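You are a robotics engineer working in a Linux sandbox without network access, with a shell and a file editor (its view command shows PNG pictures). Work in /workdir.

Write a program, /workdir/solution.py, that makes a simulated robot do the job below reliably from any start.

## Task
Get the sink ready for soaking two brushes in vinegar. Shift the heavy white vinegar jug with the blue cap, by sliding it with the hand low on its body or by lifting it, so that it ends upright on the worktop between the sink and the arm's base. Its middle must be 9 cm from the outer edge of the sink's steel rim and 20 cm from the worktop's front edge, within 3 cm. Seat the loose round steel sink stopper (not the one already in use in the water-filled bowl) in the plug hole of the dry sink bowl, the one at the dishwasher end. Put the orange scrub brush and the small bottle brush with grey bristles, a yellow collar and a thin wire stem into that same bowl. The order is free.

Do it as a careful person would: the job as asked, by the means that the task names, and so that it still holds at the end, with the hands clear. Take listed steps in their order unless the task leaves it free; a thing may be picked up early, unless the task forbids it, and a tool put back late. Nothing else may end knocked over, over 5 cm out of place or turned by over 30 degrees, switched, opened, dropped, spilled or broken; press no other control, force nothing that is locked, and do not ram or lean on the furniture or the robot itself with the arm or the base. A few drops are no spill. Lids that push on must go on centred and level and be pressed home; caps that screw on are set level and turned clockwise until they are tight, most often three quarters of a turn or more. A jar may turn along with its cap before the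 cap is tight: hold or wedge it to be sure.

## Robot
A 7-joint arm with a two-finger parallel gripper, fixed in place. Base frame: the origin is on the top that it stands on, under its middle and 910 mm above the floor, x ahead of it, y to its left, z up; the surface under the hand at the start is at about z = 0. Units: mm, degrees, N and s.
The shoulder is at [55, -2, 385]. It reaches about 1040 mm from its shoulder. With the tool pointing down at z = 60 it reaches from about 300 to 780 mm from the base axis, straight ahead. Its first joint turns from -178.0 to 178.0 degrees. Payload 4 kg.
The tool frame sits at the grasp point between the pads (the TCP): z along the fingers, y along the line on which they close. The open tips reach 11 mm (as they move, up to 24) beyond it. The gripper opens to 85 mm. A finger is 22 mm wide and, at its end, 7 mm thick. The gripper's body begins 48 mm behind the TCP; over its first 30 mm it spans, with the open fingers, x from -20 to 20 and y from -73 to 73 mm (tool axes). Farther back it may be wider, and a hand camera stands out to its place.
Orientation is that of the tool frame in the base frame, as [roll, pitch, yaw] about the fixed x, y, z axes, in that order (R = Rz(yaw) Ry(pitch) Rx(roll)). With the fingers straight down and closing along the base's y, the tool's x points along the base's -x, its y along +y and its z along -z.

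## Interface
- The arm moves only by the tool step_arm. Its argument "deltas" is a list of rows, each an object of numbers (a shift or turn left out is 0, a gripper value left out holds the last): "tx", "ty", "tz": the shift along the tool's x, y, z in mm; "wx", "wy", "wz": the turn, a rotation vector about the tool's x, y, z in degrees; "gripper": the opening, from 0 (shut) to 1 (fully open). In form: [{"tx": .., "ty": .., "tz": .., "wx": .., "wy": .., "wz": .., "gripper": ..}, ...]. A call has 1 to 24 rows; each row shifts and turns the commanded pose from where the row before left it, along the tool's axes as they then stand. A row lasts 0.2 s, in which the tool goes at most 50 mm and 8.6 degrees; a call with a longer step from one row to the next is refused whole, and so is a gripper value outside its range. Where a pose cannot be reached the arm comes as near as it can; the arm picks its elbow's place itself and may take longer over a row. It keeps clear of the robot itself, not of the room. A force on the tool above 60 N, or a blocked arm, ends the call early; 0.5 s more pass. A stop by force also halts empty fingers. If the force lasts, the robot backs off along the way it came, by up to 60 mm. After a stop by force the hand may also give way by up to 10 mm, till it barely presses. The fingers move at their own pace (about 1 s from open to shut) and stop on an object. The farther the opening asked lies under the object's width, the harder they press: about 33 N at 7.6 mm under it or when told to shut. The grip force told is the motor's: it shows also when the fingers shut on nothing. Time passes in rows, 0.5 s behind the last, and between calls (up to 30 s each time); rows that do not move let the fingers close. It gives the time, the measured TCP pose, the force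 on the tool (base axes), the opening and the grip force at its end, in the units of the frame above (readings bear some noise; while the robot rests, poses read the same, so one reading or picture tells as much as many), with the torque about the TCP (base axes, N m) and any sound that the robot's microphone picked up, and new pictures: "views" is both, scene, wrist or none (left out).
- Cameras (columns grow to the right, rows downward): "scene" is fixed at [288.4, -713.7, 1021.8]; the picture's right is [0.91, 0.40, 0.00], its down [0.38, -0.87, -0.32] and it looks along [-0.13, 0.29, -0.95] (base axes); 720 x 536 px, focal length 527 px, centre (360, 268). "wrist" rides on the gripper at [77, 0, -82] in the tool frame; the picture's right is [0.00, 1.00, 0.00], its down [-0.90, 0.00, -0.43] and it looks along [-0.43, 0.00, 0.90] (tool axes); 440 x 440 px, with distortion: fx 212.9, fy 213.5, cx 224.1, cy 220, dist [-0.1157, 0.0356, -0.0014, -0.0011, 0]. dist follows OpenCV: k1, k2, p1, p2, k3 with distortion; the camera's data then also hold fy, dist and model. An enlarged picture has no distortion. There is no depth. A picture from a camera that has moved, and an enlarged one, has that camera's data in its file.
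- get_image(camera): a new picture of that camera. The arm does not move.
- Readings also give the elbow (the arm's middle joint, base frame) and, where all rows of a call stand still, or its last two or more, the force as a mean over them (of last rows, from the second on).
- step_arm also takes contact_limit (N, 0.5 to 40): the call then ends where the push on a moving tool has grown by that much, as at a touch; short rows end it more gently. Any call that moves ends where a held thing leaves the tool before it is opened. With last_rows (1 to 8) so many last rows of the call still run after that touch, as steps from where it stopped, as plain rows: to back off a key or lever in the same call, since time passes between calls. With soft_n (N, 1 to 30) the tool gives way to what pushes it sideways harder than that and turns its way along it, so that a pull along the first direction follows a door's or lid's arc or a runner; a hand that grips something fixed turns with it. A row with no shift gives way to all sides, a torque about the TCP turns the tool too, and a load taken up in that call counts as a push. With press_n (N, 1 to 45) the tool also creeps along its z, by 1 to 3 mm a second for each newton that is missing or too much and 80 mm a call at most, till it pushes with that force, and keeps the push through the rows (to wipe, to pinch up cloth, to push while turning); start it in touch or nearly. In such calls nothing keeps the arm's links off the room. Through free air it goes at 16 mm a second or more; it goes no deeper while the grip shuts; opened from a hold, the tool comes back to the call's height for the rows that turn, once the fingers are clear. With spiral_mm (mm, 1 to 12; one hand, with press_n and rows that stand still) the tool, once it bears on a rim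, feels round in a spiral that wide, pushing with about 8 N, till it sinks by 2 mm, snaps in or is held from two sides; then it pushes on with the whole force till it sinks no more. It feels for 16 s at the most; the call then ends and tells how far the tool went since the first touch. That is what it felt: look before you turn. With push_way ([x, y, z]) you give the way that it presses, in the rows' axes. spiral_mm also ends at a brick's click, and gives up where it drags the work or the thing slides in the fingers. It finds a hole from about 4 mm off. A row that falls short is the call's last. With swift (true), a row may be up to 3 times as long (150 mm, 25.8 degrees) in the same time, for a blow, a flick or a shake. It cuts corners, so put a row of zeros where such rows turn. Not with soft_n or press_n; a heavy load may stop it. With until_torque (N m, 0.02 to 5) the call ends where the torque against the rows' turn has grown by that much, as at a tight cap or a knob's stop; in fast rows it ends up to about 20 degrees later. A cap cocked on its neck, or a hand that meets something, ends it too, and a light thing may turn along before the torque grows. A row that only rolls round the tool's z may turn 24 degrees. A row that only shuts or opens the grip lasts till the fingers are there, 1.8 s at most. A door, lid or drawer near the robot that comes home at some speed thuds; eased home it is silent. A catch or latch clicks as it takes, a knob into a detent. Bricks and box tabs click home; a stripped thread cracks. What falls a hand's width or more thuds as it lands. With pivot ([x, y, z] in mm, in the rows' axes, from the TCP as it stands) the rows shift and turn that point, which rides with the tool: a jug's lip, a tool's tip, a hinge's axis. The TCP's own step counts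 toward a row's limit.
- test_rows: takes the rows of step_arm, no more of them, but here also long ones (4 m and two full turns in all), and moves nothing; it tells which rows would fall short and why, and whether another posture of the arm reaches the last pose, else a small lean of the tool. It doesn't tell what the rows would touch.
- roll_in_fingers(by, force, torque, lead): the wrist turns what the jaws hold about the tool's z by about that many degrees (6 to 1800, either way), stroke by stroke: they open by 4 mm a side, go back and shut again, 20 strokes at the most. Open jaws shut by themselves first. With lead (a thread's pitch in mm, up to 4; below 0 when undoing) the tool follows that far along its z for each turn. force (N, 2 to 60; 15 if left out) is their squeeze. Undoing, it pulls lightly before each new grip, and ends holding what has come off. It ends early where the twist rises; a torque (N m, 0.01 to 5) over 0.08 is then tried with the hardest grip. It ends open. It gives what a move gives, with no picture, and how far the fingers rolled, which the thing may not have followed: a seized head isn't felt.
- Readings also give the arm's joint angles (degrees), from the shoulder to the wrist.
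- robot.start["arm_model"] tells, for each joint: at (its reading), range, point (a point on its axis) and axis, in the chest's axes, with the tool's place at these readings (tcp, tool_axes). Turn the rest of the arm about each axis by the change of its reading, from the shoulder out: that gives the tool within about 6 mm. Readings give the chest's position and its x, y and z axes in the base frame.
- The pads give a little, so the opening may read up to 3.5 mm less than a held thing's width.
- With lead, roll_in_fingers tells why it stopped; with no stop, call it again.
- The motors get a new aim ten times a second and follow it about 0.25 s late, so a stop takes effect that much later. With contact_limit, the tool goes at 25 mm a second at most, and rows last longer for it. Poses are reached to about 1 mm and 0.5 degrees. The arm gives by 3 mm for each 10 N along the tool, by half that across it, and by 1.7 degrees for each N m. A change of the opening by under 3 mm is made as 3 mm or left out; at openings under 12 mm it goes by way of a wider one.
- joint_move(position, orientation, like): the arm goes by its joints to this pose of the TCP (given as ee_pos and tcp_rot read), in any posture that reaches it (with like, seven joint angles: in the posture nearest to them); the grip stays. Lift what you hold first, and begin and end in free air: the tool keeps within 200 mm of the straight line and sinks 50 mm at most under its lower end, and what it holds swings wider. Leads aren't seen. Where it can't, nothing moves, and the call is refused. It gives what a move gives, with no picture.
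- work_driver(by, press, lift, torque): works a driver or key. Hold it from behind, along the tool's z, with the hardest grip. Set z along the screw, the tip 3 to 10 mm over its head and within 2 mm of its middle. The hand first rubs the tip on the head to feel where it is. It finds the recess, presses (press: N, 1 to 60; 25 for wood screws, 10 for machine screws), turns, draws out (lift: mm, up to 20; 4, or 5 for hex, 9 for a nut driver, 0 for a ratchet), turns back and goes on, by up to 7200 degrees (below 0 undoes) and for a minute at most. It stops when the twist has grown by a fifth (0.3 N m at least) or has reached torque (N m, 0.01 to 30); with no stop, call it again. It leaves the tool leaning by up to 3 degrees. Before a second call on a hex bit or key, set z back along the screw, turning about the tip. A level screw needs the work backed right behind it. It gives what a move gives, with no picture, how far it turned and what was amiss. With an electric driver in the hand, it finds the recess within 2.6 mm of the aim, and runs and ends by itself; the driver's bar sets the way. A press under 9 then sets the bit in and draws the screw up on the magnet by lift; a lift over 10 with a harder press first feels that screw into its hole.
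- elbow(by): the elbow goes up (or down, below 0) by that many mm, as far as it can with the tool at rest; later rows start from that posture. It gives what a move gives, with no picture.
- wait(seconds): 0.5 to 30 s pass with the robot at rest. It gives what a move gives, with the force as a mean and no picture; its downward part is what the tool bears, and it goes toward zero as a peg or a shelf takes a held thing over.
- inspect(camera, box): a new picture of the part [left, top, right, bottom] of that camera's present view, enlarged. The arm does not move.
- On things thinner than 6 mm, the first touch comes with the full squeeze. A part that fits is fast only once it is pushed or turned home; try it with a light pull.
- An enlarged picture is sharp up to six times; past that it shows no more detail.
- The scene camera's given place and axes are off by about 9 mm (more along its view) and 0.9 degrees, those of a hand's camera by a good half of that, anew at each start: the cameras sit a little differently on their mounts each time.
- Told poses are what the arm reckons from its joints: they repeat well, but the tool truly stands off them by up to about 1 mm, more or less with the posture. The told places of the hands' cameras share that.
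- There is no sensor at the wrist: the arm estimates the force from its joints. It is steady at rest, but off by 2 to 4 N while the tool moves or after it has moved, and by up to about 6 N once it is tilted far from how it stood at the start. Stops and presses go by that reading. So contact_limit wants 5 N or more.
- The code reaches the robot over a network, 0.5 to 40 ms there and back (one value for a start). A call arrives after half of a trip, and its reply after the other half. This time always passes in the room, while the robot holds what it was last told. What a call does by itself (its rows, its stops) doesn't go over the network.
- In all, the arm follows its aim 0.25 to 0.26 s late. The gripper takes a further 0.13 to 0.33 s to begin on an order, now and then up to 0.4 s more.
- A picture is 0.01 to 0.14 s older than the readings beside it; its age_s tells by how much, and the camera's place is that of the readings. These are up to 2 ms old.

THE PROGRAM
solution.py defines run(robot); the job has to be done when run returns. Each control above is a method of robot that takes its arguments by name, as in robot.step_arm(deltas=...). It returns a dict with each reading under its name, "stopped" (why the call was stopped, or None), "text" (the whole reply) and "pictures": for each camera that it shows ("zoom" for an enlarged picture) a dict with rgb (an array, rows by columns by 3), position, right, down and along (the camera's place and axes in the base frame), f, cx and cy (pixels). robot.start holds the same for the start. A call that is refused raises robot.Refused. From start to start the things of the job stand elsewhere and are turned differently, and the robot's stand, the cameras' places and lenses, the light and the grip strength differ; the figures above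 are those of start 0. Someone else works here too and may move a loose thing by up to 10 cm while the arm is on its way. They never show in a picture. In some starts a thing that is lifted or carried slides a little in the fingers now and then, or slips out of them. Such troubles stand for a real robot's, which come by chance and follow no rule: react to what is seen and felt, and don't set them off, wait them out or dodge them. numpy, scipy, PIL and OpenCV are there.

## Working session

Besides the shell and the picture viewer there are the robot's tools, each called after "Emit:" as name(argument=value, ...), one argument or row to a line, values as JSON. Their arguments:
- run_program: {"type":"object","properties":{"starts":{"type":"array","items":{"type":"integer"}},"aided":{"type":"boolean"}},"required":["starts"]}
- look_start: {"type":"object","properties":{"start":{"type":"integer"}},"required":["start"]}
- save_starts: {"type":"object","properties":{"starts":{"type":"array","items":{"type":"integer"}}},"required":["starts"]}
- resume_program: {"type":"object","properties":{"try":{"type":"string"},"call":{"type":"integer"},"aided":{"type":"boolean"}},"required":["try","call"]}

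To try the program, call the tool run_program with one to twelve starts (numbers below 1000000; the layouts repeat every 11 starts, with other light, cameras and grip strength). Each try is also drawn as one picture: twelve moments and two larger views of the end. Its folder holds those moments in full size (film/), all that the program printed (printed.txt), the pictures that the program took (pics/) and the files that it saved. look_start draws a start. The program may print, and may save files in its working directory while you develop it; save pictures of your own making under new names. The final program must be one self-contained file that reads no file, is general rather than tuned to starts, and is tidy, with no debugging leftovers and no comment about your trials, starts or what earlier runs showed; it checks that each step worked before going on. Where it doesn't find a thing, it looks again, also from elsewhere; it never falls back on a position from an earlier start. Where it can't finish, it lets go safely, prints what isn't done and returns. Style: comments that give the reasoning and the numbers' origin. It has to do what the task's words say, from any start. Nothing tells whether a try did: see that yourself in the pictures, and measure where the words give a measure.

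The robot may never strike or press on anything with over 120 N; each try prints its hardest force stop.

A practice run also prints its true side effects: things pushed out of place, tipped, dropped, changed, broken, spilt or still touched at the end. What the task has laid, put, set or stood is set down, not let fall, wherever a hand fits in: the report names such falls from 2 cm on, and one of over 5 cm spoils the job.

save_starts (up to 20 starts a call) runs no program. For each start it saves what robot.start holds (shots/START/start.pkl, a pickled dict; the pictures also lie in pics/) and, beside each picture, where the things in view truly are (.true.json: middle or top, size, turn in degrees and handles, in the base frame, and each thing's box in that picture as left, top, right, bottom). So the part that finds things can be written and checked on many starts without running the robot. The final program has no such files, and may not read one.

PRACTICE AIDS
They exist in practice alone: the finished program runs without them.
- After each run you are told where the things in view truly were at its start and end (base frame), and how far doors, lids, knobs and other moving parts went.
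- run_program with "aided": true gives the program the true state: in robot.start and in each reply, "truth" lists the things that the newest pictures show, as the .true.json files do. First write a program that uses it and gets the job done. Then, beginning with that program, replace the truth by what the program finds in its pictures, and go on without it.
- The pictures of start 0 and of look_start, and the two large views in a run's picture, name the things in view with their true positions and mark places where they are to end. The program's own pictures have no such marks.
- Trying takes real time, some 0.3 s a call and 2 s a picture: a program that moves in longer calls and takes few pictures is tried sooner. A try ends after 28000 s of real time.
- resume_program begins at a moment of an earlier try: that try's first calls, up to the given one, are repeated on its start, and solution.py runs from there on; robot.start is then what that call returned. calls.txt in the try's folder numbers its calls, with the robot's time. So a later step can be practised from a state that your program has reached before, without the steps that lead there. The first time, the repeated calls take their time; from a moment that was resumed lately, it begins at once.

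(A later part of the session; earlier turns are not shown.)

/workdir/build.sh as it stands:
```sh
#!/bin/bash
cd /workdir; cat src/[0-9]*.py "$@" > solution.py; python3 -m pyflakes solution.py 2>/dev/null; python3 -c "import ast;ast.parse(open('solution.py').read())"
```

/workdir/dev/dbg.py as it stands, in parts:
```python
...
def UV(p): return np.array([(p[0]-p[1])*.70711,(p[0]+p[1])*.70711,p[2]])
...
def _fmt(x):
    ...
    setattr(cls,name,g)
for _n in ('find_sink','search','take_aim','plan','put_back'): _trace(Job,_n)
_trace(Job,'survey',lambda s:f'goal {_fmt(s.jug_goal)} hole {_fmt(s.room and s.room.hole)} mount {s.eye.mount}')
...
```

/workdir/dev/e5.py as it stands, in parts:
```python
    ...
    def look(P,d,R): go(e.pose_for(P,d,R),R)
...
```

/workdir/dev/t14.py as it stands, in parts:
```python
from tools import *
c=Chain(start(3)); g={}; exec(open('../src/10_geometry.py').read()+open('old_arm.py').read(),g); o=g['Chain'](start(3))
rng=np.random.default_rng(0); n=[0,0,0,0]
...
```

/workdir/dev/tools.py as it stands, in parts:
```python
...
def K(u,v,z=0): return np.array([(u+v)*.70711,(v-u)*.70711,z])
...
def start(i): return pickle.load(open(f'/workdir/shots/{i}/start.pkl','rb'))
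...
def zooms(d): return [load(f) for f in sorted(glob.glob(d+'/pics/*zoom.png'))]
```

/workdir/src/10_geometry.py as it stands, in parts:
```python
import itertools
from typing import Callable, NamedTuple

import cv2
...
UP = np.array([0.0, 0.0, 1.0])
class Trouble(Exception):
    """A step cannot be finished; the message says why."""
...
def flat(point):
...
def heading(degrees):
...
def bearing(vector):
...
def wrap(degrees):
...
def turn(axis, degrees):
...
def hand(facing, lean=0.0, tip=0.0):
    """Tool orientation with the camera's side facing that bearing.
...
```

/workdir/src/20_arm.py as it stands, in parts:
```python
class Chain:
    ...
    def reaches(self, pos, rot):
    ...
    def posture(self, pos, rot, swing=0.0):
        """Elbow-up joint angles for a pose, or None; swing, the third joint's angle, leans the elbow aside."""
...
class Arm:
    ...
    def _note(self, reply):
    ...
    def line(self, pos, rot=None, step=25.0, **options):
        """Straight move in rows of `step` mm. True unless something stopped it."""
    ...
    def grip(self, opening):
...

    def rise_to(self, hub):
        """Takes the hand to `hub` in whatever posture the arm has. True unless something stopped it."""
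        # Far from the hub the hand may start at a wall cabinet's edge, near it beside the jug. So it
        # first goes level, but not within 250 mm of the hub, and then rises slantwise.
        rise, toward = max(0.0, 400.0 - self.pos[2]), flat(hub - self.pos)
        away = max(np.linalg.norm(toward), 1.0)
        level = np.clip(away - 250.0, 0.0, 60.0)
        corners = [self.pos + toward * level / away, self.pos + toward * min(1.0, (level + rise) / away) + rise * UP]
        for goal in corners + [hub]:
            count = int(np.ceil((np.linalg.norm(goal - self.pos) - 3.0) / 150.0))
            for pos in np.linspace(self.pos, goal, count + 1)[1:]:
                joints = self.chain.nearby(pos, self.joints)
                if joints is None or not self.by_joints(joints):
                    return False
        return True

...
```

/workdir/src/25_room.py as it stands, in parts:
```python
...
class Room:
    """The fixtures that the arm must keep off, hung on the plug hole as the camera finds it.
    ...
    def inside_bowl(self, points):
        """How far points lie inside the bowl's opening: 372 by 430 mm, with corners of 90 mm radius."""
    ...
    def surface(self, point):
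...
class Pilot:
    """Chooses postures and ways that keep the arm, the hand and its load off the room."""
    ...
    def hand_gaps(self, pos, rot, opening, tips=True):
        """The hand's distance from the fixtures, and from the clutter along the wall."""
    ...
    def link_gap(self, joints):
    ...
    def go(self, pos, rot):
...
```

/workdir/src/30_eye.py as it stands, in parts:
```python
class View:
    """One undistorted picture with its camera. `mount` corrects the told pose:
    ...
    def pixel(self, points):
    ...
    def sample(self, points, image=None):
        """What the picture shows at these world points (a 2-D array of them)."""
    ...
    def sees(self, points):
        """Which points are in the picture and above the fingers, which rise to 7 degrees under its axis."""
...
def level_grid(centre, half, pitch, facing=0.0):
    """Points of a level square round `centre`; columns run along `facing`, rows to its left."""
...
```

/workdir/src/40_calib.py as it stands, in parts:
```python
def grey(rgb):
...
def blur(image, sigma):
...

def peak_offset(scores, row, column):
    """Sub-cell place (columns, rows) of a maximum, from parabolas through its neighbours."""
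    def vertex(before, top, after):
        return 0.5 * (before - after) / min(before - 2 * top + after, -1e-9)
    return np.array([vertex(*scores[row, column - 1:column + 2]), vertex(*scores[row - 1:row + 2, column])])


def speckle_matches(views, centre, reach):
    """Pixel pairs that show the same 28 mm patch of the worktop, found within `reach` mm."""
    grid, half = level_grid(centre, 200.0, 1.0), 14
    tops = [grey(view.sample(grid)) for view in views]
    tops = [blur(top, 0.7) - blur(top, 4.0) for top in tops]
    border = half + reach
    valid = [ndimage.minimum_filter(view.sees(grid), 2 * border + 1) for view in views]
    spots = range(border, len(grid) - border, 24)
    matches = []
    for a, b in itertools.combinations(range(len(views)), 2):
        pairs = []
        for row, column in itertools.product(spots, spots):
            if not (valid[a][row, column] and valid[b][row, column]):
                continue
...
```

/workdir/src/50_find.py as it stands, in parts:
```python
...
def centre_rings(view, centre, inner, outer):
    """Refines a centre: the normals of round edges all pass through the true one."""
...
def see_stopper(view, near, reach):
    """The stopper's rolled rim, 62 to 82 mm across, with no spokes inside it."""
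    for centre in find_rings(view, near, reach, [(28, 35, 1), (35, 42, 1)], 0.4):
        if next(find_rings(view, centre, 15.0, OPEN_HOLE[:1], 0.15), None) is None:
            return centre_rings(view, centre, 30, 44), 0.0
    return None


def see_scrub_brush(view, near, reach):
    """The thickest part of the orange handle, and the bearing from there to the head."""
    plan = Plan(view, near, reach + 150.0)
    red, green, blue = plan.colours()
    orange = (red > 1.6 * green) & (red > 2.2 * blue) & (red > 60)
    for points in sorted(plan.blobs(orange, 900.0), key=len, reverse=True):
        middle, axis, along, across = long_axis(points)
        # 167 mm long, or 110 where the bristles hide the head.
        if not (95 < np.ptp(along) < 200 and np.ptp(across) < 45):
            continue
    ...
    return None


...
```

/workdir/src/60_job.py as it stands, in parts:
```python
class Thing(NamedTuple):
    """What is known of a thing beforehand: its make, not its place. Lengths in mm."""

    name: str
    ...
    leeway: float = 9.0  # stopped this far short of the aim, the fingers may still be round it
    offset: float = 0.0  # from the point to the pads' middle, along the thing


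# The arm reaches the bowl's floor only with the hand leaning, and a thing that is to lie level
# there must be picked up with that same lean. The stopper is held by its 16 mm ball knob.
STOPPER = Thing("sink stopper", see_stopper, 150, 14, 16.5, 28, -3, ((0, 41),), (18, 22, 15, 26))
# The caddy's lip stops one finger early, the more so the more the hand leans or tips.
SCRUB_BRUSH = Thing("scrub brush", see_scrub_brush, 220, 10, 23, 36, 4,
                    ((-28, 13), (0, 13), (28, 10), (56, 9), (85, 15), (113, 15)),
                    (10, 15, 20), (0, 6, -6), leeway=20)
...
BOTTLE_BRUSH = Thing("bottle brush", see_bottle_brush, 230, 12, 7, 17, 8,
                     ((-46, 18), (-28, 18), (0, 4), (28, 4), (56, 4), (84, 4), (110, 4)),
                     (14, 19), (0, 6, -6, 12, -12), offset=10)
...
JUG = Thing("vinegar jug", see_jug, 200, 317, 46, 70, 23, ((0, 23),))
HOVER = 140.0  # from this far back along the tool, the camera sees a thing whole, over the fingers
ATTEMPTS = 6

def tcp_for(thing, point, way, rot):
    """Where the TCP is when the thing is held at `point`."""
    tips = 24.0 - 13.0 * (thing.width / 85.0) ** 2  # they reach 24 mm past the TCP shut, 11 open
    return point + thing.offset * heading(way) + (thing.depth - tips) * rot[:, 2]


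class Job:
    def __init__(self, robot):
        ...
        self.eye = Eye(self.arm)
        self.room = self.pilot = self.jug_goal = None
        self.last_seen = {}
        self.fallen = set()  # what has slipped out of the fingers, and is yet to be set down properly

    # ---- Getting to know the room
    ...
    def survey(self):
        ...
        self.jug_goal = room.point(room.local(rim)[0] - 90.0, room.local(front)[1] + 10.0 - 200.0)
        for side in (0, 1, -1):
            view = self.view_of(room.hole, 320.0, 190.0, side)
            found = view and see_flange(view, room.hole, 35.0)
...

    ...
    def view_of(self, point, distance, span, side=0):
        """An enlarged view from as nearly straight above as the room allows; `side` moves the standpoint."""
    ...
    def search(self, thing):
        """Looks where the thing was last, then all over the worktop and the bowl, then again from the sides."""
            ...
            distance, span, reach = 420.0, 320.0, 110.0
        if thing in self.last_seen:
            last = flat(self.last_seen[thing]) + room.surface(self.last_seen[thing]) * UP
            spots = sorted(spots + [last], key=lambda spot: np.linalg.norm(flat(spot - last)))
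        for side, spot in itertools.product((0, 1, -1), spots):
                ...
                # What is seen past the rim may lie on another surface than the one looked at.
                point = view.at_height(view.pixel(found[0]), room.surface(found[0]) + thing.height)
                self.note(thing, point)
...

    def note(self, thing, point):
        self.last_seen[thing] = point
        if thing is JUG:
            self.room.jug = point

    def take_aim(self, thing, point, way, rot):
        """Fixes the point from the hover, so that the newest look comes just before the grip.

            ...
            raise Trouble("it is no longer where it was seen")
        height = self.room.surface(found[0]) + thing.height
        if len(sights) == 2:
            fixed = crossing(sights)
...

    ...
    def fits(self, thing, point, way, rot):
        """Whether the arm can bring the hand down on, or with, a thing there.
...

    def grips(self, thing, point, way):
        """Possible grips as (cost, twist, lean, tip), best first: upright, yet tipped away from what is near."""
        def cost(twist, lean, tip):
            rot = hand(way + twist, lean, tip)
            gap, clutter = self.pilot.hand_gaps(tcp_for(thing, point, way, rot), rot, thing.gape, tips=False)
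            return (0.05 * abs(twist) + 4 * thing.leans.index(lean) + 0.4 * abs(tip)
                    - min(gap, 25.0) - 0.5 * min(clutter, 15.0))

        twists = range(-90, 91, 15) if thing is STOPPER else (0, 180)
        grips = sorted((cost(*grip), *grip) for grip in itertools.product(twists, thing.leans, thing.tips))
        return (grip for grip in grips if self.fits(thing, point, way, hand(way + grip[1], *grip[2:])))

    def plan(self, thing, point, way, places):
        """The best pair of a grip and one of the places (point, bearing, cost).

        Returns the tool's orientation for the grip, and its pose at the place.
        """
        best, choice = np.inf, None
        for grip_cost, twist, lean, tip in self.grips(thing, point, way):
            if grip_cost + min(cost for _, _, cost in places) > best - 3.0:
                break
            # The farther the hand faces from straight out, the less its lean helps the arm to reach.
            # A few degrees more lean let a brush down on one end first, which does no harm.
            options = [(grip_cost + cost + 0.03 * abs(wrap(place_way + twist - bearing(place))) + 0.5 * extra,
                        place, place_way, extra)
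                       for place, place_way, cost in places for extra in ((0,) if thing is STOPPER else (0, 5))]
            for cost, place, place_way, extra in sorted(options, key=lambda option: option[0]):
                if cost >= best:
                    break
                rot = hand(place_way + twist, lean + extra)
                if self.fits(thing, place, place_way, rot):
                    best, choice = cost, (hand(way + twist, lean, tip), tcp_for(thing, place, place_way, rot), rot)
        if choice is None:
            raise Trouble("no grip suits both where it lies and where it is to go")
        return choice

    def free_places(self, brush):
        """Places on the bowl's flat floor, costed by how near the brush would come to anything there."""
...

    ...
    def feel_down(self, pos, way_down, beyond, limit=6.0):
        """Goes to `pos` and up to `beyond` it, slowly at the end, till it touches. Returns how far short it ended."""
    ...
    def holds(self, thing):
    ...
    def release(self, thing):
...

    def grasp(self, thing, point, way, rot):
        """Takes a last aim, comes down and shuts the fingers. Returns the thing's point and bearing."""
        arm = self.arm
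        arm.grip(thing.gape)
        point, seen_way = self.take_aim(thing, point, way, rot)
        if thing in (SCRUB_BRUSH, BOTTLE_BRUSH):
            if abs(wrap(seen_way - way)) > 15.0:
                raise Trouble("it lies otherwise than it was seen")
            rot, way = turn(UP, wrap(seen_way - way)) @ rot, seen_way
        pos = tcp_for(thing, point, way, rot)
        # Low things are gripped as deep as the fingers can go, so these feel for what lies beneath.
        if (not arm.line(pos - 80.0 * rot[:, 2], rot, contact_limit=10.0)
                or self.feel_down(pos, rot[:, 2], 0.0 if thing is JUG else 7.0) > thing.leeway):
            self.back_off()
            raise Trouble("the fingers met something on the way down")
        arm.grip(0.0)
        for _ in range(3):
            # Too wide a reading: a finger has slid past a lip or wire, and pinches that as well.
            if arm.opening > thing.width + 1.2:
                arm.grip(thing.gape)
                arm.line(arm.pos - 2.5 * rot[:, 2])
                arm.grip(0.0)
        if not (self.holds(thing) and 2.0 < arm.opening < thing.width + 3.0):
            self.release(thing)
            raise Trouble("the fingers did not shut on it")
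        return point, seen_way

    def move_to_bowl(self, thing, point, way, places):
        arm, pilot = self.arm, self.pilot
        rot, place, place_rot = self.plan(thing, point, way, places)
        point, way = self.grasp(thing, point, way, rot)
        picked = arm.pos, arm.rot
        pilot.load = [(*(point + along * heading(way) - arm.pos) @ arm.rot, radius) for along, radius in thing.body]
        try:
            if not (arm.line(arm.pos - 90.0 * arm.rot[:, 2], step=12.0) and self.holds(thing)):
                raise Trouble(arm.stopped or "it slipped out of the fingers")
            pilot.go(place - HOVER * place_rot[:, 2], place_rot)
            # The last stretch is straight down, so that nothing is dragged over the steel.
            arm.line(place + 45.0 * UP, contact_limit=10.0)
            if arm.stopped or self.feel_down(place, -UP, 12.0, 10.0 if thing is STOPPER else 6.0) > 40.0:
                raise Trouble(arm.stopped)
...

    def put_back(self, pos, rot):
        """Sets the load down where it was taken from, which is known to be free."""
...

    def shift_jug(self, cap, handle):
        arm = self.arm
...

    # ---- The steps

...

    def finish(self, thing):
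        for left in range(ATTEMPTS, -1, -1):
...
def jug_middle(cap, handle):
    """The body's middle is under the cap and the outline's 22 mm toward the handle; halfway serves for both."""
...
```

View /workdir/pics/up.png

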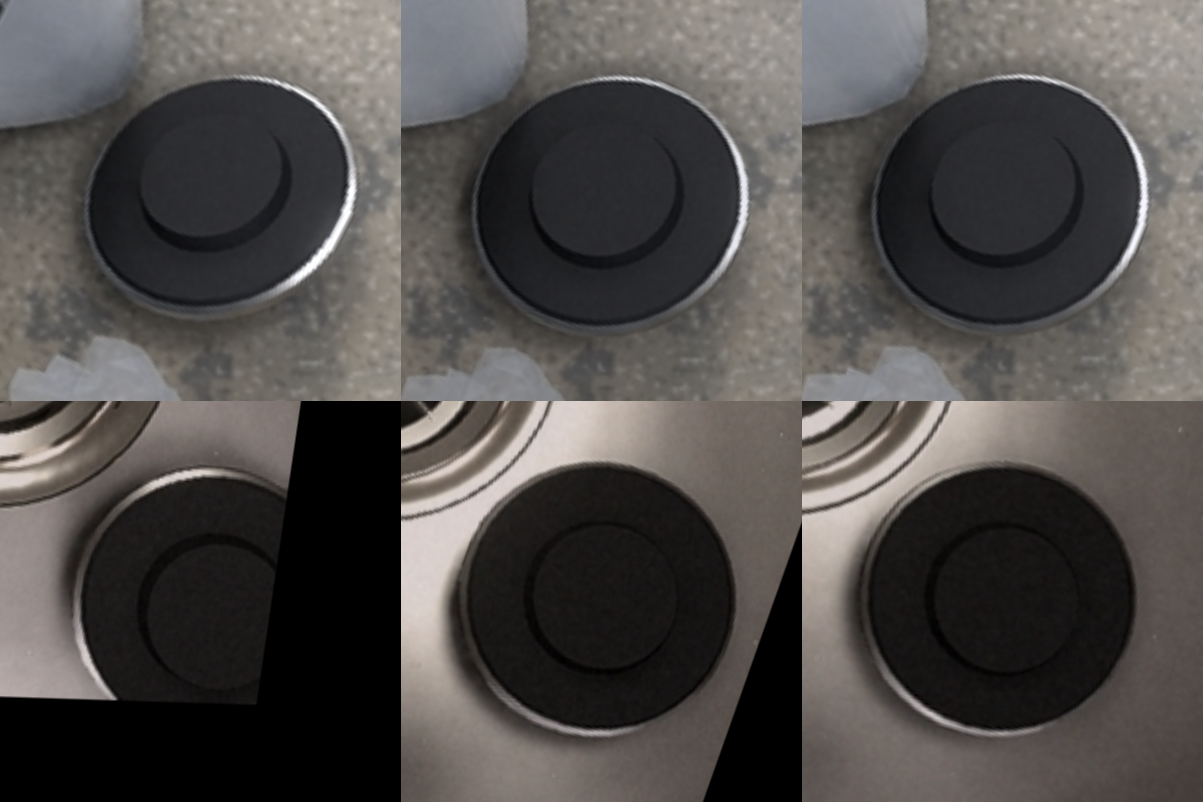

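```bash
cd /workdir/dev; cat > t26.py <<'EOF'
from tools import *
import re
for d in sorted(glob.glob('/workdir/runs/0[12][89014]_*/')):
    try: tr=open(d+'trace.txt').read()
    except: continue
    m=re.search(r'hole \[(.*?)\] mount \[(.*?)\]',tr)
    if not m: continue
    mount=np.array(list(map(float,m.group(2).split())))
    pts=[K(*map(float,x.split())) for x in re.findall(r'search\(sink stopper\) -> \(\[(.*?)\]',tr)][:2]
    out=[]
    for p in pts:
      n=0
      for z in zooms(d):
        v=View(z,mount)
        if not v.sees(p) or np.linalg.norm(v.pixel(p)-220)>200 or v.f<450 or n>2: continue
        s=see_stopper(v,p,10.)
        if s:
            n+=1
            g=grey(v.sample(level_grid(s[0],21,1.0)))
            a=np.percentile(g,[10,50,95]); out.append((int(a[1]),int(a[2]),round(float(np.log((a[2]+20)/(a[1]+20))),2)))
    print(d[-12:],out)
EOF
python3 t26.py; cat t11.py | head -50
```

```text
/014_start3/ [(193, 249, 0.23), (147, 251, 0.49), (114, 226, 0.61)]
018_start10/ [(172, 236, 0.29), (139, 243, 0.5), (117, 240, 0.64)]
018_start11/ [(210, 254, 0.18), (118, 235, 0.62), (108, 245, 0.73)]
/018_start6/ [(158, 255, 0.43), (156, 250, 0.43), (121, 243, 0.62)]
/018_start7/ [(140, 209, 0.36), (121, 251, 0.65), (103, 204, 0.6)]
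/018_start8/ [(110, 231, 0.66), (93, 181, 0.58), (87, 188, 0.67)]
/018_start9/ [(212, 255, 0.17), (100, 217, 0.68), (96, 215, 0.71)]
019_start12/ [(156, 236, 0.37), (109, 201, 0.54), (99, 218, 0.7)]
019_start13/ [(188, 250, 0.26), (138, 254, 0.55), (111, 242, 0.7)]
019_start14/ [(138, 254, 0.55), (118, 233, 0.61), (123, 253, 0.65)]
019_start15/ [(195, 254, 0.24), (230, 250, 0.08), (107, 226, 0.66)]
019_start16/ [(131, 240, 0.54), (186, 255, 0.29), (110, 245, 0.71)]
019_start17/ [(158, 253, 0.43), (97, 224, 0.73), (88, 211, 0.76)]
019_start18/ [(171, 238, 0.3), (123, 236, 0.58), (112, 242, 0.69)]
019_start19/ [(163, 254, 0.4), (133, 253, 0.58), (109, 246, 0.73)]
021_start12/ [(157, 236, 0.37), (109, 202, 0.54), (99, 215, 0.68)]
021_start16/ [(130, 239, 0.55), (185, 255, 0.29), (110, 243, 0.71)]
021_start20/ [(106, 205, 0.58), (162, 239, 0.35), (109, 242, 0.71), (45, 49, 0.06), (41, 44, 0.05), (44, 47, 0.05)]
021_start21/ [(125, 253, 0.63), (96, 198, 0.63), (99, 207, 0.65)]
021_start22/ [(124, 255, 0.65), (102, 247, 0.79), (94, 213, 0.72)]
021_start24/ [(100, 189, 0.56), (162, 232, 0.33), (119, 235, 0.61)]
021_start26/ [(158, 255, 0.43), (194, 235, 0.18), (97, 228, 0.75)]
024_start23/ [(106, 195, 0.53), (172, 254, 0.36), (120, 236, 0.6)]
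024_start27/ [(120, 227, 0.57), (173, 255, 0.35), (107, 240, 0.72)]
024_start28/ [(131, 249, 0.58), (170, 252, 0.36), (125, 253, 0.63)]
024_start29/ [(166, 253, 0.38), (132, 253, 0.59), (123, 253, 0.65)]
024_start30/ [(214, 255, 0.16), (136, 254, 0.56), (117, 253, 0.69)]
024_start31/ [(140, 229, 0.44), (94, 212, 0.71), (75, 185, 0.77)]
024_start32/ [(95, 207, 0.68), (87, 196, 0.7), (63, 144, 0.68), (22, 24, 0.05), (20, 23, 0.07), (21, 23, 0.05)]
024_start33/ [(135, 253, 0.57), (109, 232, 0.67), (98, 208, 0.66)]
024_start34/ [(121, 212, 0.5), (92, 201, 0.68), (81, 189, 0.73), (84, 179, 0.65), (185, 238, 0.23), (81, 184, 0.7)]
024_start35/ [(164, 255, 0.4), (120, 241, 0.62), (84, 198, 0.74)]
024_start36/ [(158, 244, 0.39), (137, 254, 0.56), (100, 209, 0.65)]
024_start37/ [(112, 214, 0.57), (151, 235, 0.4), (214, 254, 0.16)]
from tools import *
class R: pass
r=R(); r.start=start(3); j=Job(r); j.room=Room(np.array([416,-650,-159.]),-45.); j.pilot=Pilot(j.arm,j.room); j.room.jug=K(337,-126,317)
exec(open('dbg.py').read().split('def _trace')[0])
Z=zooms('/workdir/runs/014_start3'); m=np.array([.68,.13,.09,-.4,7.5,-9.8])
v1=View(Z[15],m); v2=View(zooms('/workdir/runs/013_start3')[-1],m); v3=View(Z[21],m)
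for th,pt,way,v in [(SCRUB_BRUSH,K(475,-396,10),134,v1),(BOTTLE_BRUSH,K(405,-350,13),-54,v2),(BOTTLE_BRUSH,K(405,-350,13),-54,v3),(SCRUB_BRUSH,K(450,-250,10),-40,v1)]:
    j.view_of=lambda *a:v
    t=time.time(); pl=j.free_places(th); rr=j.plan(th,pt,way,pl); print(_fmt(rr),len(pl),round(time.time()-t,1), [(round(g[0],1),)+g[1:] for g in itertools.islice(j.grips(th,pt,way),4)])
H=j.room.hole
for pt in (K(524,-328,14),K(506,-232,14),K(700,-100,-145),K(820,-250,-145)):
    t=time.time()
    try: print(_fmt(j.plan(STOPPER,pt,bearing(pt),[(H-3*UP,w,0.) for w in bearing(H)+np.arange(-135,136,15)])),round(time.time()-t,1))
    except Trouble as e: print(e,round(time.time()-t,1))
```

```bash
cd /workdir; cp -r src src_bak1; python3 - <<'EOF'
import re
def sub(path, old, new):
    s=open(path).read(); assert s.count(old)==1,(path,old,s.count(old)); open(path,'w').write(s.replace(old,new))
J='src/60_job.py'
sub('src/20_arm.py','''    def rise_to(self, hub):''','''    def press_home(self):
        """Presses the load straight down with 10 N, feeling round for the way into its seat."""
        self._note(self.robot.step_arm(deltas=[{}] * 3, press_n=10.0, spiral_mm=6.0,
                                       push_way=(-UP @ self.rot).tolist()))

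    def rise_to(self, hub):''')
sub('src/50_find.py','''def see_scrub_brush(view''','''def shows_rubber(view, centre):
    """The stopper's underside is black, under 50 of 255; its steel top has highlights of 140 and more."""
    return np.percentile(grey(view.sample(level_grid(centre, 21.0, 1.0))), 95) < 90.0


def see_scrub_brush(view''')
sub(J,'''    offset: float = 0.0  # from the point to the pads' middle, along the thing
''','''    offset: float = 0.0  # from the point to the pads' middle, along the thing
    disc: bool = False  # it has no bearing, and is gripped by a stub in its middle
''')
sub(J,'''STOPPER = Thing("sink stopper", see_stopper, 150, 14, 16.5, 28, -3, ((0, 41),), (18, 22, 15, 26))
''','''STOPPER = Thing("sink stopper", see_stopper, 150, 14, 16.5, 28, -1.5, ((0, 41),),
                (18, 22, 15, 26, 33, 40, 47), disc=True)
# After a fall it may lie on that knob. It is then held by the 42 mm rubber boss of its underside.
UPTURNED = STOPPER._replace(height=17, width=42, gape=60, depth=0, leans=(18, 26, 33, 40, 47), leeway=12)
''')
sub(J,'''    return point + thing.offset * heading(way) + (thing.depth - tips) * rot[:, 2]
''','''    # Leaning fingers land on a disc with one corner, and must go farther over it to reach its stub.
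    over = 15.0 * rot[2, 0] * thing.disc
    return point + thing.offset * heading(way) + rot @ [over, 0.0, thing.depth - tips]
''')
sub(J,'ATTEMPTS = 6','ATTEMPTS = 8')
sub(J,'''        self.room = self.pilot = self.jug_goal = None
        self.last_seen = {}
        self.fallen = set()  # what has slipped out of the fingers, and is yet to be set down properly
''','''        self.room = self.pilot = self.jug_goal = self.bare_spot = None
        self.last_seen = {}
        self.misses = Counter()  # grips that failed, by the thing's name
        self.unsettled = set()  # what has slipped or stuck, and is yet to be set down properly
''')
sub('src/10_geometry.py','import itertools\n','import itertools\nfrom collections import Counter\n')
sub(J,'''        for side in (0, 1, -1):
            view = self.view_of(room.hole''','''        self.bare_spot = corner
        for side in (0, 1, -1):
            view = self.view_of(room.hole''')
sub(J,'''        if thing in self.last_seen:
            last = flat(self.last_seen[thing]) + room.surface(self.last_seen[thing]) * UP
''','''        if thing.name in self.last_seen:
            last = self.last_seen[thing.name]
''')
sub(J,'''view.pixel(found[0]), room.surface(found[0]) + thing.height)''','''view.pixel(found[0]), self.level(thing, found[0]))''')
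sub(J,'''    def note(self, thing, point):
        self.last_seen[thing] = point
''','''    def level(self, thing, point):
        """The height of the thing's point when it rests there. In the plug hole, the stopper sits 16 mm lower."""
        sunk = thing is STOPPER and np.linalg.norm(flat(point - self.room.hole)) < 22.0
        return self.room.surface(point) + thing.height - 16.0 * sunk

    def note(self, thing, point):
        self.last_seen[thing.name] = flat(point) + self.room.surface(point) * UP
''')
sub(J,'''        height = self.room.surface(found[0]) + thing.height
''','''        height = self.level(thing, found[0])
''')
s=open(J).read()
a=s.index('    def grips(self'); b=s.index('    def free_places')
s=s[:a]+'''    def grips(self, thing, point, way):
        """Possible grips as (cost, twist, lean, tip), best first: upright, yet tipped away from what is near."""
        def cost(twist, lean, tip):
            rot = hand(way + twist, lean, tip)
            gap, clutter = self.pilot.hand_gaps(tcp_for(thing, point, way, rot), rot, thing.gape, tips=False)
            return (0.05 * abs(twist) + 4 * thing.leans.index(lean) + 0.4 * abs(tip)
                    - min(gap, 25.0) - 0.5 * min(clutter, 15.0))

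        twists = range(-180, 180, 15) if thing.disc else (0, 180)
        grips = sorted((cost(*grip), *grip) for grip in itertools.product(twists, thing.leans, thing.tips))
        return (grip for grip in grips if self.fits(thing, point, way, hand(way + grip[1], *grip[2:])))

    def plan(self, thing, point, way, places):
        """The best pair of a grip and one of the places (point, bearing, cost).

        Returns the tool's orientation for the grip, the place, and the tool's orientation there.
        """
        best, choice = np.inf, None
        for grip_cost, twist, lean, tip in self.grips(thing, point, way):
            if grip_cost + min(cost for _, _, cost in places) > best - 3.0:
                break
            # The farther the hand faces from straight out, the less its lean helps the arm to reach.
            # A few degrees more lean let a brush down on one end first, which does no harm.
            options = [(grip_cost + cost + 0.03 * abs(wrap(place_way + twist - bearing(place))) + 0.5 * extra,
                        place, place_way, extra)
                       for place, place_way, cost in places for extra in ((0,) if thing.disc else (0, 5))]
            for cost, place, place_way, extra in sorted(options, key=lambda option: option[0]):
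                if cost >= best:
                    break
                rot = hand(place_way + twist, lean + extra)
                if self.fits(thing, place, place_way, rot):
                    best, choice = cost, (hand(way + twist, lean, tip), place, rot)
        if choice is None:
            raise Trouble("no grip suits both where it lies and where it is to go")
        return choice

'''+s[b:]
a=s.index('    def grasp(self'); b=s.index('    def put_back')
s=s[:a]+'''    def grasp(self, thing, point, way, rot):
        """Takes a last aim, comes down and shuts the fingers. Returns the thing's point and bearing."""
        arm = self.arm
        arm.grip(thing.gape)
        point, seen_way = self.take_aim(thing, point, way, rot)
        if thing in (SCRUB_BRUSH, BOTTLE_BRUSH):
            if abs(wrap(seen_way - way)) > 15.0:
                raise Trouble("it lies otherwise than it was seen")
            rot, way = turn(UP, wrap(seen_way - way)) @ rot, seen_way
        # After a miss the fingers come down a little to one side, then to the other.
        aside = (0, 1, -1)[self.misses[thing.name] % 3] * min(4.0, (thing.gape - thing.width) / 3)
        pos = tcp_for(thing, point, way, rot) + aside * rot[:, 1]
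        # Low things are gripped as deep as the fingers can go, so these feel for what lies beneath.
        if (arm.line(pos - 80.0 * rot[:, 2], rot, contact_limit=10.0)
                and self.feel_down(pos, rot[:, 2], 0.0 if thing is JUG else 7.0) < thing.leeway):
            arm.grip(0.0)
            for _ in range(3):
                # Too wide a reading: a finger has slid past a lip or wire, and pinches that as well.
                if arm.opening > thing.width + 1.2:
                    arm.grip(thing.gape)
                    arm.line(arm.pos - 2.5 * rot[:, 2])
                    arm.grip(0.0)
            if self.holds(thing) and 2.0 < arm.opening < thing.width + 3.0:
                return point, seen_way
        self.misses[thing.name] += 1
        self.release(thing)
        raise Trouble("the fingers did not get round it")

    def carry(self, thing, point, way, rot, place, place_rot):
        """Grips the thing with the tool turned as `rot`, and sets it down with its point at `place`."""
        arm, pilot = self.arm, self.pilot
        seating = thing is STOPPER and self.room.surface(place) < 0
        point, way = self.grasp(thing, point, way, rot)
        picked = arm.pos, arm.rot
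        pilot.load = [(*(point + along * heading(way) - arm.pos) @ arm.rot, radius) for along, radius in thing.body]
        pos = place - place_rot @ ((point - arm.pos) @ arm.rot * [1, 0, 1])  # the pads have centred it
        self.unsettled.add(thing.name)
        try:
            if not (arm.line(arm.pos - 90.0 * arm.rot[:, 2], step=12.0) and self.holds(thing)):
                raise Trouble(arm.stopped or "it slipped out of the fingers")
            pilot.go(pos - HOVER * place_rot[:, 2], place_rot)
            # The last stretch is straight down, so that nothing is dragged over the steel.
            arm.line(pos + 45.0 * UP, contact_limit=10.0)
            if arm.stopped or self.feel_down(pos, -UP, 12.0, 10.0 if seating else 6.0) > 40.0:
                raise Trouble(arm.stopped)
            # Perched on the flange's edge, the stopper is 3 mm or more too high.
            if seating and arm.pos[2] > pos[2] + 2.0:
                arm.press_home()
            if self.holds(thing) and not (seating and arm.pos[2] > pos[2] + 2.0):
                self.unsettled.remove(thing.name)
        except Trouble:
            if self.holds(thing):
                self.put_back(*picked)
            raise
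        finally:
            self.note(thing, arm.pos)
            self.release(thing)

'''+s[b:]
a=s.index('    # ---- The steps'); b=s.index('    def finish')
s=s[:a]+'''    def turn_over(self, point):
        """Puts an upturned stopper the right way up, on the bare worktop.

        On its knob it lies tilted by 22 degrees, and it is first laid with its low side toward the
        wall. Gripped from the high side with a lean of 45 degrees and rolled half round, it then stands
        on edge, 22 degrees past the upright, and tips onto its underside when it is let go.
        """
        wall = self.room.along - 90.0
        for _, twist, lean, _ in self.grips(UPTURNED, point, bearing(point)):
            self.carry(UPTURNED, point, 0.0, hand(bearing(point) + twist, lean),
                       self.bare_spot + UPTURNED.height * UP, hand(wall, -10))
            break
        else:
            raise Trouble("it lies upturned and out of reach")
        point, rot = self.search(UPTURNED)[0], hand(wall, 45)
        if np.linalg.norm(flat(point - self.bare_spot)) < 40.0 and self.fits(UPTURNED, point, wall, rot):
            self.carry(UPTURNED, point, wall, rot, self.bare_spot + 40.0 * UP, rot @ turn([0, 0, 1], 180.0))

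    def seat_stopper(self, point):
        # It is round, so the hand may face whichever way is easiest. If it can be reached only with
        # more lean than the bowl has room for, it goes to the bare worktop and is gripped anew there.
        stops = (self.room.hole - 3.0 * UP, 0.0), (self.bare_spot + STOPPER.height * UP, 60.0)
        places = [(place, facing, cost) for place, cost in stops for facing in range(0, 360, 15)]
        self.carry(STOPPER, point, 0.0, *self.plan(STOPPER, point, bearing(point), places))

    # ---- The steps

    def stopper_is_seated(self):
        """Seated, its rim lies 3 mm under the bowl's floor, with 4 mm of play in the flange."""
        hole = self.room.hole
        view = self.view_of(hole, 320.0, 190.0)
        found = view and see_stopper(view, hole - 3.0 * UP, 20.0)
        return bool(found) and np.linalg.norm(flat(found[0] - hole)) < 6.0 and not shows_rubber(view, found[0])

    def attend_to(self, thing, may_move):
        """Looks whether the thing is where it belongs, and says so; if it is not, has one go at it."""
        settled = not (may_move and thing.name in self.unsettled)
        if thing is STOPPER and settled and self.stopper_is_seated():
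            return True
        point, way = self.search(thing)
        if thing is JUG and np.linalg.norm(flat(jug_middle(point, way) - self.jug_goal)) < 12.0:
            return True
        in_bowl = self.room.surface(point) < 0
        if thing in (SCRUB_BRUSH, BOTTLE_BRUSH) and settled and in_bowl:
            return True
        if not may_move:
            return False
        if thing is JUG:
            self.shift_jug(point, way)
        elif thing is not STOPPER:
            places = [(point, way, 0.0)] if in_bowl else self.free_places(thing)
            self.carry(thing, point, way, *self.plan(thing, point, way, places))
        elif shows_rubber(self.eye.look(point, thing.span), point):
            self.turn_over(point)
        else:
            self.seat_stopper(point)
        return False

'''+s[b:]
open(J,'w').write(s)
EOF
cat > dev/t27.py <<'EOF'
from tools import *
class R: pass
r=R(); r.start=start(3); j=Job(r); j.room=Room(np.array([416,-650,-159.]),-45.); j.pilot=Pilot(j.arm,j.room); j.room.jug=K(337,-110,317); j.bare_spot=K(484,-16,0)
exec(open('dbg.py').read().split('def _trace')[0])
j.carry=lambda *a: print('   carry',_fmt(a[3:]))
for pt in (K(524,-328,14),K(506,-232,14),K(700,-100,-145),K(820,-250,-145),K(432,-167,14),K(460,-120,14),K(400,-220,14),K(484,25,14),K(880,-150,-145),K(660,-280,-145),K(860,-40,-145),K(753.8,-165.5,-161)):
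    t=time.time(); print(UV(pt))
    try: j.seat_stopper(pt)
    except Trouble as e: print('  ',e)
    print('   up',[(round(g[0]),)+g[1:] for g in itertools.islice(j.grips(UPTURNED,pt+3*UP,bearing(pt)),2)],round(time.time()-t,1))
for rot in (hand(-135,45),hand(-135,-10),hand(-135,45)@turn([0,0,1],180)):
    print(j.fits(UPTURNED,K(484,-16,17+23*(rot[2,0]<-.5)),-135,rot), j.pilot.posture(K(484,-16,50),rot))
EOF
cd dev; python3 t27.py
```

```text
[ 524. -328.   14.]
   carry (hand(-77,18,-0), [ 753.8 -165.5 -162. ], hand(-60,18,-0))
   up [(-32, 0, 18, 0), (-32, -15, 18, 0)] 0.1
[ 506. -232.   14.]
   carry (hand(-25,18,-0), [ 753.8 -165.5 -162. ], hand(-60,18,-0))
   up [(-30, 45, 18, 0), (-30, -60, 18, 0)] 0.1
[ 700. -100. -145.]
   carry (hand(7,18,-0), [ 753.8 -165.5 -162. ], hand(-60,18,-0))
   up [(-30, 60, 18, 0), (-27, -45, 18, 0)] 0.2
[ 820. -250. -145.]
   no grip suits both where it lies and where it is to go
   up [] 0.3
[ 432. -167.   14.]
   no grip suits both where it lies and where it is to go
   up [] 0.2
[ 460. -120.   14.]
   carry (hand(165,47,-0), [484. -16.  14.], hand(-120,47,-0))
   up [(-5, -135, 47, 0), (0, -135, 40, 0)] 0.4
[ 400. -220.   14.]
   carry (hand(136,33,-0), [ 753.8 -165.5 -162. ], hand(-75,33,-0))
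   up [] 0.3
[484.  25.  14.]
   carry (hand(-72,18,-0), [ 753.8 -165.5 -162. ], hand(-60,18,-0))
   up [(-31, -30, 18, 0), (-30, -45, 18, 0)] 0.2
[ 880. -150. -145.]
   no grip suits both where it lies and where it is to go
   up [] 0.3
[ 660. -280. -145.]
   no grip suits both where it lies and where it is to go
   up [] 0.2
[ 860.  -40. -145.]
   no grip suits both where it lies and where it is to go
   up [] 0.2
[ 753.8 -165.5 -161. ]
   carry (hand(-57,18,-0), [ 753.8 -165.5 -162. ], hand(-60,18,-0))
   up [(-32, 0, 18, 0), (-32, -15, 18, 0)] 0.2
True [ -25.2   64.     0.    99.    56.8   52.7 -159.7]
False [-59.4  52.    0.  104.8 -21.5  27.3 -56.1]
True [-25.2  64.    0.   99.   56.8  52.7  20.3]
```

```bash
cd /workdir/dev; cat > t28.py <<'EOF'
from tools import *
class R: pass
r=R(); r.start=start(3); j=Job(r); j.room=Room(np.array([416,-650,-159.]),-45.); j.pilot=Pilot(j.arm,j.room); j.room.jug=K(337,-110,317); j.bare_spot=K(505,0,0)
print('      '+' '.join(f'{u:4d}' for u in range(380,941,35)))
for v in range(60,-400,-35):
    row=''
    for u in range(380,941,35):
        p=K(u,v,0); ins=j.room.inside_bowl(p)
        if (ins<60 and u>560) or np.linalg.norm(flat(p-j.room.jug))<90: row+='     '; continue
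        p[2]=j.level(STOPPER,p)
        g=next(j.grips(STOPPER,p,bearing(p)),None); h=next(j.grips(UPTURNED,p+3*UP,bearing(p)),None)
        row+=('%2d'%g[2] if g else ' x')+('%2d'%h[2] if h else ' x')+' '
    print(f'{v:5d}',row)
p=K(820,-250,-145)
for lean in (26,33,40,47):
  for tw in (-30,-15,0,15,30):
    rot=hand(bearing(p)+tw,lean); t=tcp_for(STOPPER,p,0,rot); q=j.arm.chain.posture(t,rot)
    print(lean,tw,j.arm.chain.reaches(t,rot),[round(j.pilot.hand_gaps(t-k*rot[:,2],rot,28,False)[0]) for k in (0,70,140)],q,q is not None and round(j.pilot.link_gap(q)))
EOF
python3 t28.py
```

```text
       380  415  450  485  520  555  590  625  660  695  730  765  800  835  870  905  940
   60 1818 1818 1818 1818 1818 1818                                                        
   25 4040 1833 1818 1818 1818 1818                                                        
  -10 4747 4747 2233 1818 1818 1818                                                        
  -45      4747 4747 2226 1818 1818            x x 1826 2226 2218 1818 26 x  x x           
  -80           4747 2226 1818 1818           15 x 1818 1818 1818 1818 2626 3333           
 -115           4747 2233 1818 1818           1818 1818 1818 1818 1818 2626 4040           
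 -150           4740 2226 1818 1818           1818 1818 1818 1818 2226 3333  x x           
 -185       x x 4033 1818 1818 1818           1518 1818 1818 2226 2626 3340  x x           
 -220 40 x 3333 2226 1818 1818 1818           1818 1818 1818 2626 3333  x x  x x           
 -255 1826 1818 1818 1818 1818 1818           18 x 1818 1818 2633  x x  x x  x x           
 -290 1818 1818 1818 1818 1818 1818            x x 1818 2226  x x  x x  x x  x x           
 -325 1818 1818 1818 1818 1818 1818            x x 2226 3333  x x  x x  x x  x x           
 -360 1833 1833 1818 1818 1818 1818                                                        
 -395 1840 1840 1840 1847 1847 1847                                                        
26 -30 False [-1, 5, -8] None False
26 -15 False [1, 7, -11] None False
26 0 False [13, 7, -14] None False
26 15 False [19, 7, -6] None False
26 30 False [16, 7, -10] None False
33 -30 False [34, 18, -1] None False
33 -15 True [35, 17, -1] [-62.7  95.9   0.   34.   23.7  19.5 -34.5] -10
33 0 True [42, 16, -1] [-66.7  95.2   0.   35.9  -9.3  16.2  13. ] -16
33 15 True [42, 20, -1] [-70.5  97.3   0.   30.1 -31.1  25.   48.7] -33
33 30 False [42, 17, -1] None False
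40 -30 True [41, 38, 12] [-57.6  97.9   0.   33.8  58.9  25.1 -84. ] -7
40 -15 True [41, 37, 14] [-62.   94.4   0.   44.   75.2   9.8 -86.6] -1
40 0 True [41, 39, 20] None False
40 15 True [41, 46, 19] [-71.7  95.7   0.   40.3 -67.3  16.9  85.8] -24
40 30 False [41, 41, 21] None False
47 -30 True [32, 65, 39] [ -56.    98.2    0.    39.6   87.5   25.4 -113.5] -5
47 -15 True [32, 48, 29] [ -61.2   95.     0.    49.8  132.7   15.6 -144.6] -2
47 0 True [30, 31, 5] None False
47 15 True [25, 24, -4] [ -72.8   96.2    0.    46.2 -108.1   19.6  127.4] -26
47 30 True [28, 28, 1] [-77.4 101.5   0.   30.3 -72.3  33.2 103.9] -43
```

```bash
cd /workdir; python3 - <<'EOF'
def sub(path, old, new):
    s=open(path).read(); assert s.count(old)==1,(path,old,s.count(old)); open(path,'w').write(s.replace(old,new))
J='src/60_job.py'
sub(J,'''((0, 41),),
                (18, 22, 15, 26, 33, 40, 47), disc=True)''','''((0, 41),), (18, 22, 15, 26), disc=True)''')
sub(J,'leans=(18, 26, 33, 40, 47), leeway=12','leans=(18, 26), leeway=12')
sub(J,'''            return (0.05 * abs(twist) + 4 * thing.leans.index(lean) + 0.4 * abs(tip)
                    - min(gap, 25.0) - 0.5 * min(clutter, 15.0))

        twists = range(-180, 180, 15) if thing.disc else (0, 180)
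        grips = sorted((cost(*grip), *grip) for grip in itertools.product(twists, thing.leans, thing.tips))
''','''            return (0.05 * abs(twist) + 4 * leans.index(lean) + 0.4 * abs(tip)
                    - min(gap, 25.0) - 0.5 * min(clutter, 15.0))

        twists, leans, tips = range(-180, 180, 15) if thing.disc else (0, 180), thing.leans, thing.tips
        if self.room.surface(point) < 0:  # the bowl's far side is reached only with the hand well aslant
            leans, tips = leans + (33, 40, 47), tips + (() if thing.disc else (20, -20))
        grips = sorted((cost(*grip), *grip) for grip in itertools.product(twists, leans, tips))
''')
sub(J,'''        self.bare_spot = corner
''','''        # Between that goal, the rim and the front edge, the worktop has just been seen to be bare.
        self.bare_spot = self.jug_goal + np.array([45.0, 60.0, 0.0]) @ room.axes
''')
sub(J,'''        self.last_seen = {}
''','''        self.last_seen = {}
        self.jug_trail = []  # where the jug stood before it was put aside; the way back there is free
''')
s=open(J).read()
a=s.index('    def shift_jug'); b=s.index('    def turn_over')
s=s[:a]+'''    def shift_jug(self, cap, handle, stops):
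        """Takes the jug's middle through these points and sets it down at the last."""
        arm = self.arm
        # With the pads toward and away from the handle, the handle's weight cannot swing the jug.
        way = min((handle + 90, handle - 90), key=lambda facing: abs(wrap(facing - bearing(cap))))
        cap, _ = self.grasp(JUG, cap, way, hand(way))  # the handle was seen better from straight above
        held = arm.pos - flat(jug_middle(cap, handle))
        try:
            # The arm gives 3 mm under it. Carried 12 mm over the worktop, it stays on its feet if it slips.
            moving = arm.line(arm.pos + 15.0 * UP, step=4.0)
            for stop in stops:
                moving = moving and arm.line(flat(stop) + held + 13.0 * UP, contact_limit=12.0)
            if not self.holds(JUG):
                raise Trouble("it slipped out of the fingers")
            self.feel_down(flat(arm.pos) + held[2] * UP, -UP, 4.0, 14.0)
        finally:
            self.note(JUG, arm.pos)
            self.release(JUG)

    def put_jug_aside(self, thing, point, way):
        """Moves the jug round the arm's base to a bare spot that lets the arm get at the thing."""
        cap, handle = self.search(JUG)
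        middle = flat(jug_middle(cap, handle))
        for swing in (-30, 30, -42, 42):
            spot = turn(UP, swing) @ middle
            self.note(JUG, spot)
            helps = any(self.grips(thing, point, way))
            self.note(JUG, cap)
            views = [self.view_of(spot, 460.0, 380.0, side) for side in (1, -1)] if helps else [None]
            if all(views) and way_is_bare(views, middle, spot, 100.0):
                self.jug_trail.insert(0, middle)
                return self.shift_jug(cap, handle, [spot])
        raise Trouble("it lies out of the hand's reach")

'''+s[b:]
open(J,'w').write(s)
sub(J,'''            self.room.jug = point
''','''            self.room.jug = flat(point) + JUG.height * UP
''')
sub(J,'''        for _, twist, lean, _ in self.grips(UPTURNED, point, bearing(point)):
            self.carry(UPTURNED, point, 0.0, hand(bearing(point) + twist, lean),
                       self.bare_spot + UPTURNED.height * UP, hand(wall, -10))
            break
        else:
            raise Trouble("it lies upturned and out of reach")
''','''        _, twist, lean, _ = next(self.grips(UPTURNED, point, way))
        self.carry(UPTURNED, point, way, hand(way + twist, lean),
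                   self.bare_spot + UPTURNED.height * UP, hand(wall, -10))
''')
sub(J,'def turn_over(self, point):','def turn_over(self, point, way):')
s=open(J).read()
a=s.index('    def seat_stopper'); b=s.index('    # ---- The steps')
s=s[:a]+s[b:]
a=s.index('        if thing is JUG:\n            self.shift_jug'); b=s.index('    def finish')
s=s[:a]+'''        if thing is STOPPER and shows_rubber(self.eye.look(point, thing.span), point):
            thing = UPTURNED
        if thing is JUG:
            self.shift_jug(point, way, self.jug_trail + [self.jug_goal])
            self.jug_trail = []
        elif not any(self.grips(thing, point, way)):
            self.put_jug_aside(thing, point, way)
        elif thing is UPTURNED:
            self.turn_over(point, way)
        else:
            self.carry(thing, point, way, *self.plan(thing, point, way, self.places_for(thing, point, way)))
        return False

'''+s[b:]
open(J,'w').write(s)
sub(J,'''    def free_places(self, brush):''','''    def places_for(self, thing, point, way):
        if thing is STOPPER:
            # It is round, so the hand may face whichever way is easiest. If it can be reached only with
            # more lean than the seat has room for, it goes to the bare spot, to be gripped anew there.
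            stops = (self.room.hole - 3.0 * UP, 0.0), (self.bare_spot + thing.height * UP, 60.0)
            return [(place, facing, cost) for place, cost in stops for facing in way + np.arange(0, 360, 15)]
        # A brush that has fallen into the bowl is only lifted and laid down again.
        return [(point, way, 0.0)] if self.room.surface(point) < 0 else self.free_places(thing)

    def free_places(self, brush):''')
F='src/50_find.py'
sub(F,'''            return centre_rings(view, centre, 30, 44), 0.0''','''            return centre_rings(view, centre, 30, 44), bearing(centre)''')
sub(F,'''    """The stopper's rolled rim, 62 to 82 mm across, with no spokes inside it."""''','''    """The stopper's rolled rim, 62 to 82 mm across, with no spokes inside it. Its bearing is the arm's."""''')
C='src/40_calib.py'
sub(C,'''def peak_offset''','''def speckle(view, grid):
    """The fine pattern that the view shows on a grid of 1 mm pitch, without the shading."""
    top = grey(view.sample(grid))
    return blur(top, 0.7) - blur(top, 4.0)


def peak_offset''')
sub(C,'''    tops = [grey(view.sample(grid)) for view in views]
    tops = [blur(top, 0.7) - blur(top, 4.0) for top in tops]
''','''    tops = [speckle(view, grid) for view in views]
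''')
s=open(F).read().rstrip('\n')+'''


def way_is_bare(views, start, end, radius):
    """Whether two views show nothing but speckle where a thing of that radius would pass."""
    grid = level_grid(end, 240.0, 1.0)
    a, b = (speckle(view, grid) for view in views)
    alike = blur(a * b, 8.0) / (blur((a * a + b * b) / 2, 8.0) + 1e-6)
    near = [np.linalg.norm(grid - point, axis=-1) < radius for point in np.linspace(start, end, 6)]
    swept = np.any(near, axis=0) & ~ndimage.binary_dilation(near[0], iterations=20)
    return np.mean(alike[swept] < 0.2) < 0.01


'''
open(F,'w').write(s)
EOF
cat > dev/res.py <<'EOF'


import re as _re
def run(robot):
    pics={c:robot.get_image(camera=c)["pictures"][c] for c in ("wrist","scene")}
    robot.start["pictures"]=pics
    job=Job(robot)
    job.room=room=Room(K(*HOLE),-45.0); job.pilot=Pilot(job.arm,room); job.eye.mount=np.array(MOUNT)
    job.jug_goal=K(*GOAL); job.bare_spot=job.jug_goal+np.array([45.0,60.0,0.0])@room.axes
    job.note(JUG,K(*CAP)); job.note(STOPPER,job.arm.pos)
    try:
        undone=[t.name for t in THINGS if not job.finish(t)]
        print(undone)
    finally: open('trace.txt','w').write('\n'.join(_log)+'\n')
EOF
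cat > dev/mkres.py <<'EOF'
import re,sys
tr=open(f'/workdir/runs/{sys.argv[1]}/trace.txt').read()
g=re.search(r'goal \[(.*?)\] hole \[(.*?)\] mount \[(.*?)\]',tr); c=re.search(r'search\(vinegar jug\) -> \(\[(.*?)\]',tr)
f=lambda s:tuple(map(float,s.split()))
open('/workdir/dev/preset.py','w').write(f'\nGOAL={f(g[1])};HOLE={f(g[2])};MOUNT={f(g[3])};CAP={f(c[1])}\nTHINGS=({sys.argv[2]},)\n')
EOF
sed -i "s/for _n in ('find_sink','search','take_aim','plan','put_back')/for _n in ('find_sink','search','take_aim','plan','put_back','put_jug_aside','turn_over')/" dev/dbg.py
python3 dev/mkres.py 021_start20 STOPPER; ./build.sh dev/dbg.py dev/preset.py dev/res.py; cd dev; python3 t28.py | head -16
```

```text
       380  415  450  485  520  555  590  625  660  695  730  765  800  835  870  905  940
   60 1818 1818 1818 1818 1818 1818                                                        
   25 2226 1818 1818 1818 1818 1818                                                        
  -10  x x  x x 2226 1818 1818 1818                                                        
  -45       x x  x x 2226 1818 1818            x x 1826 2226 2218 1818 26 x  x x           
  -80            x x 2226 1818 1818           15 x 1818 1818 1818 1818 2626 3333           
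 -115            x x 2226 1818 1818           1818 1818 1818 1818 1818 2626 4040           
 -150            x x 2226 1818 1818           1818 1818 1818 1818 2226 3333  x x           
 -185       x x 2226 1818 1818 1818           1518 1818 1818 2226 2626 3340  x x           
 -220  x x 2626 2226 1818 1818 1818           1818 1818 1818 2626 3333  x x  x x           
 -255 1826 1818 1818 1818 1818 1818           18 x 1818 1818 2633  x x  x x  x x           
 -290 1818 1818 1818 1818 1818 1818            x x 1818 2226  x x  x x  x x  x x           
 -325 1818 1818 1818 1818 1818 1818            x x 2226 3333  x x  x x  x x  x x           
 -360 1826 1818 1818 1818 1818 1818                                                        
 -395 1826 1818 1818 1818 1818 1818                                                        
26 -30 False [-1, 5, -8] None False
```

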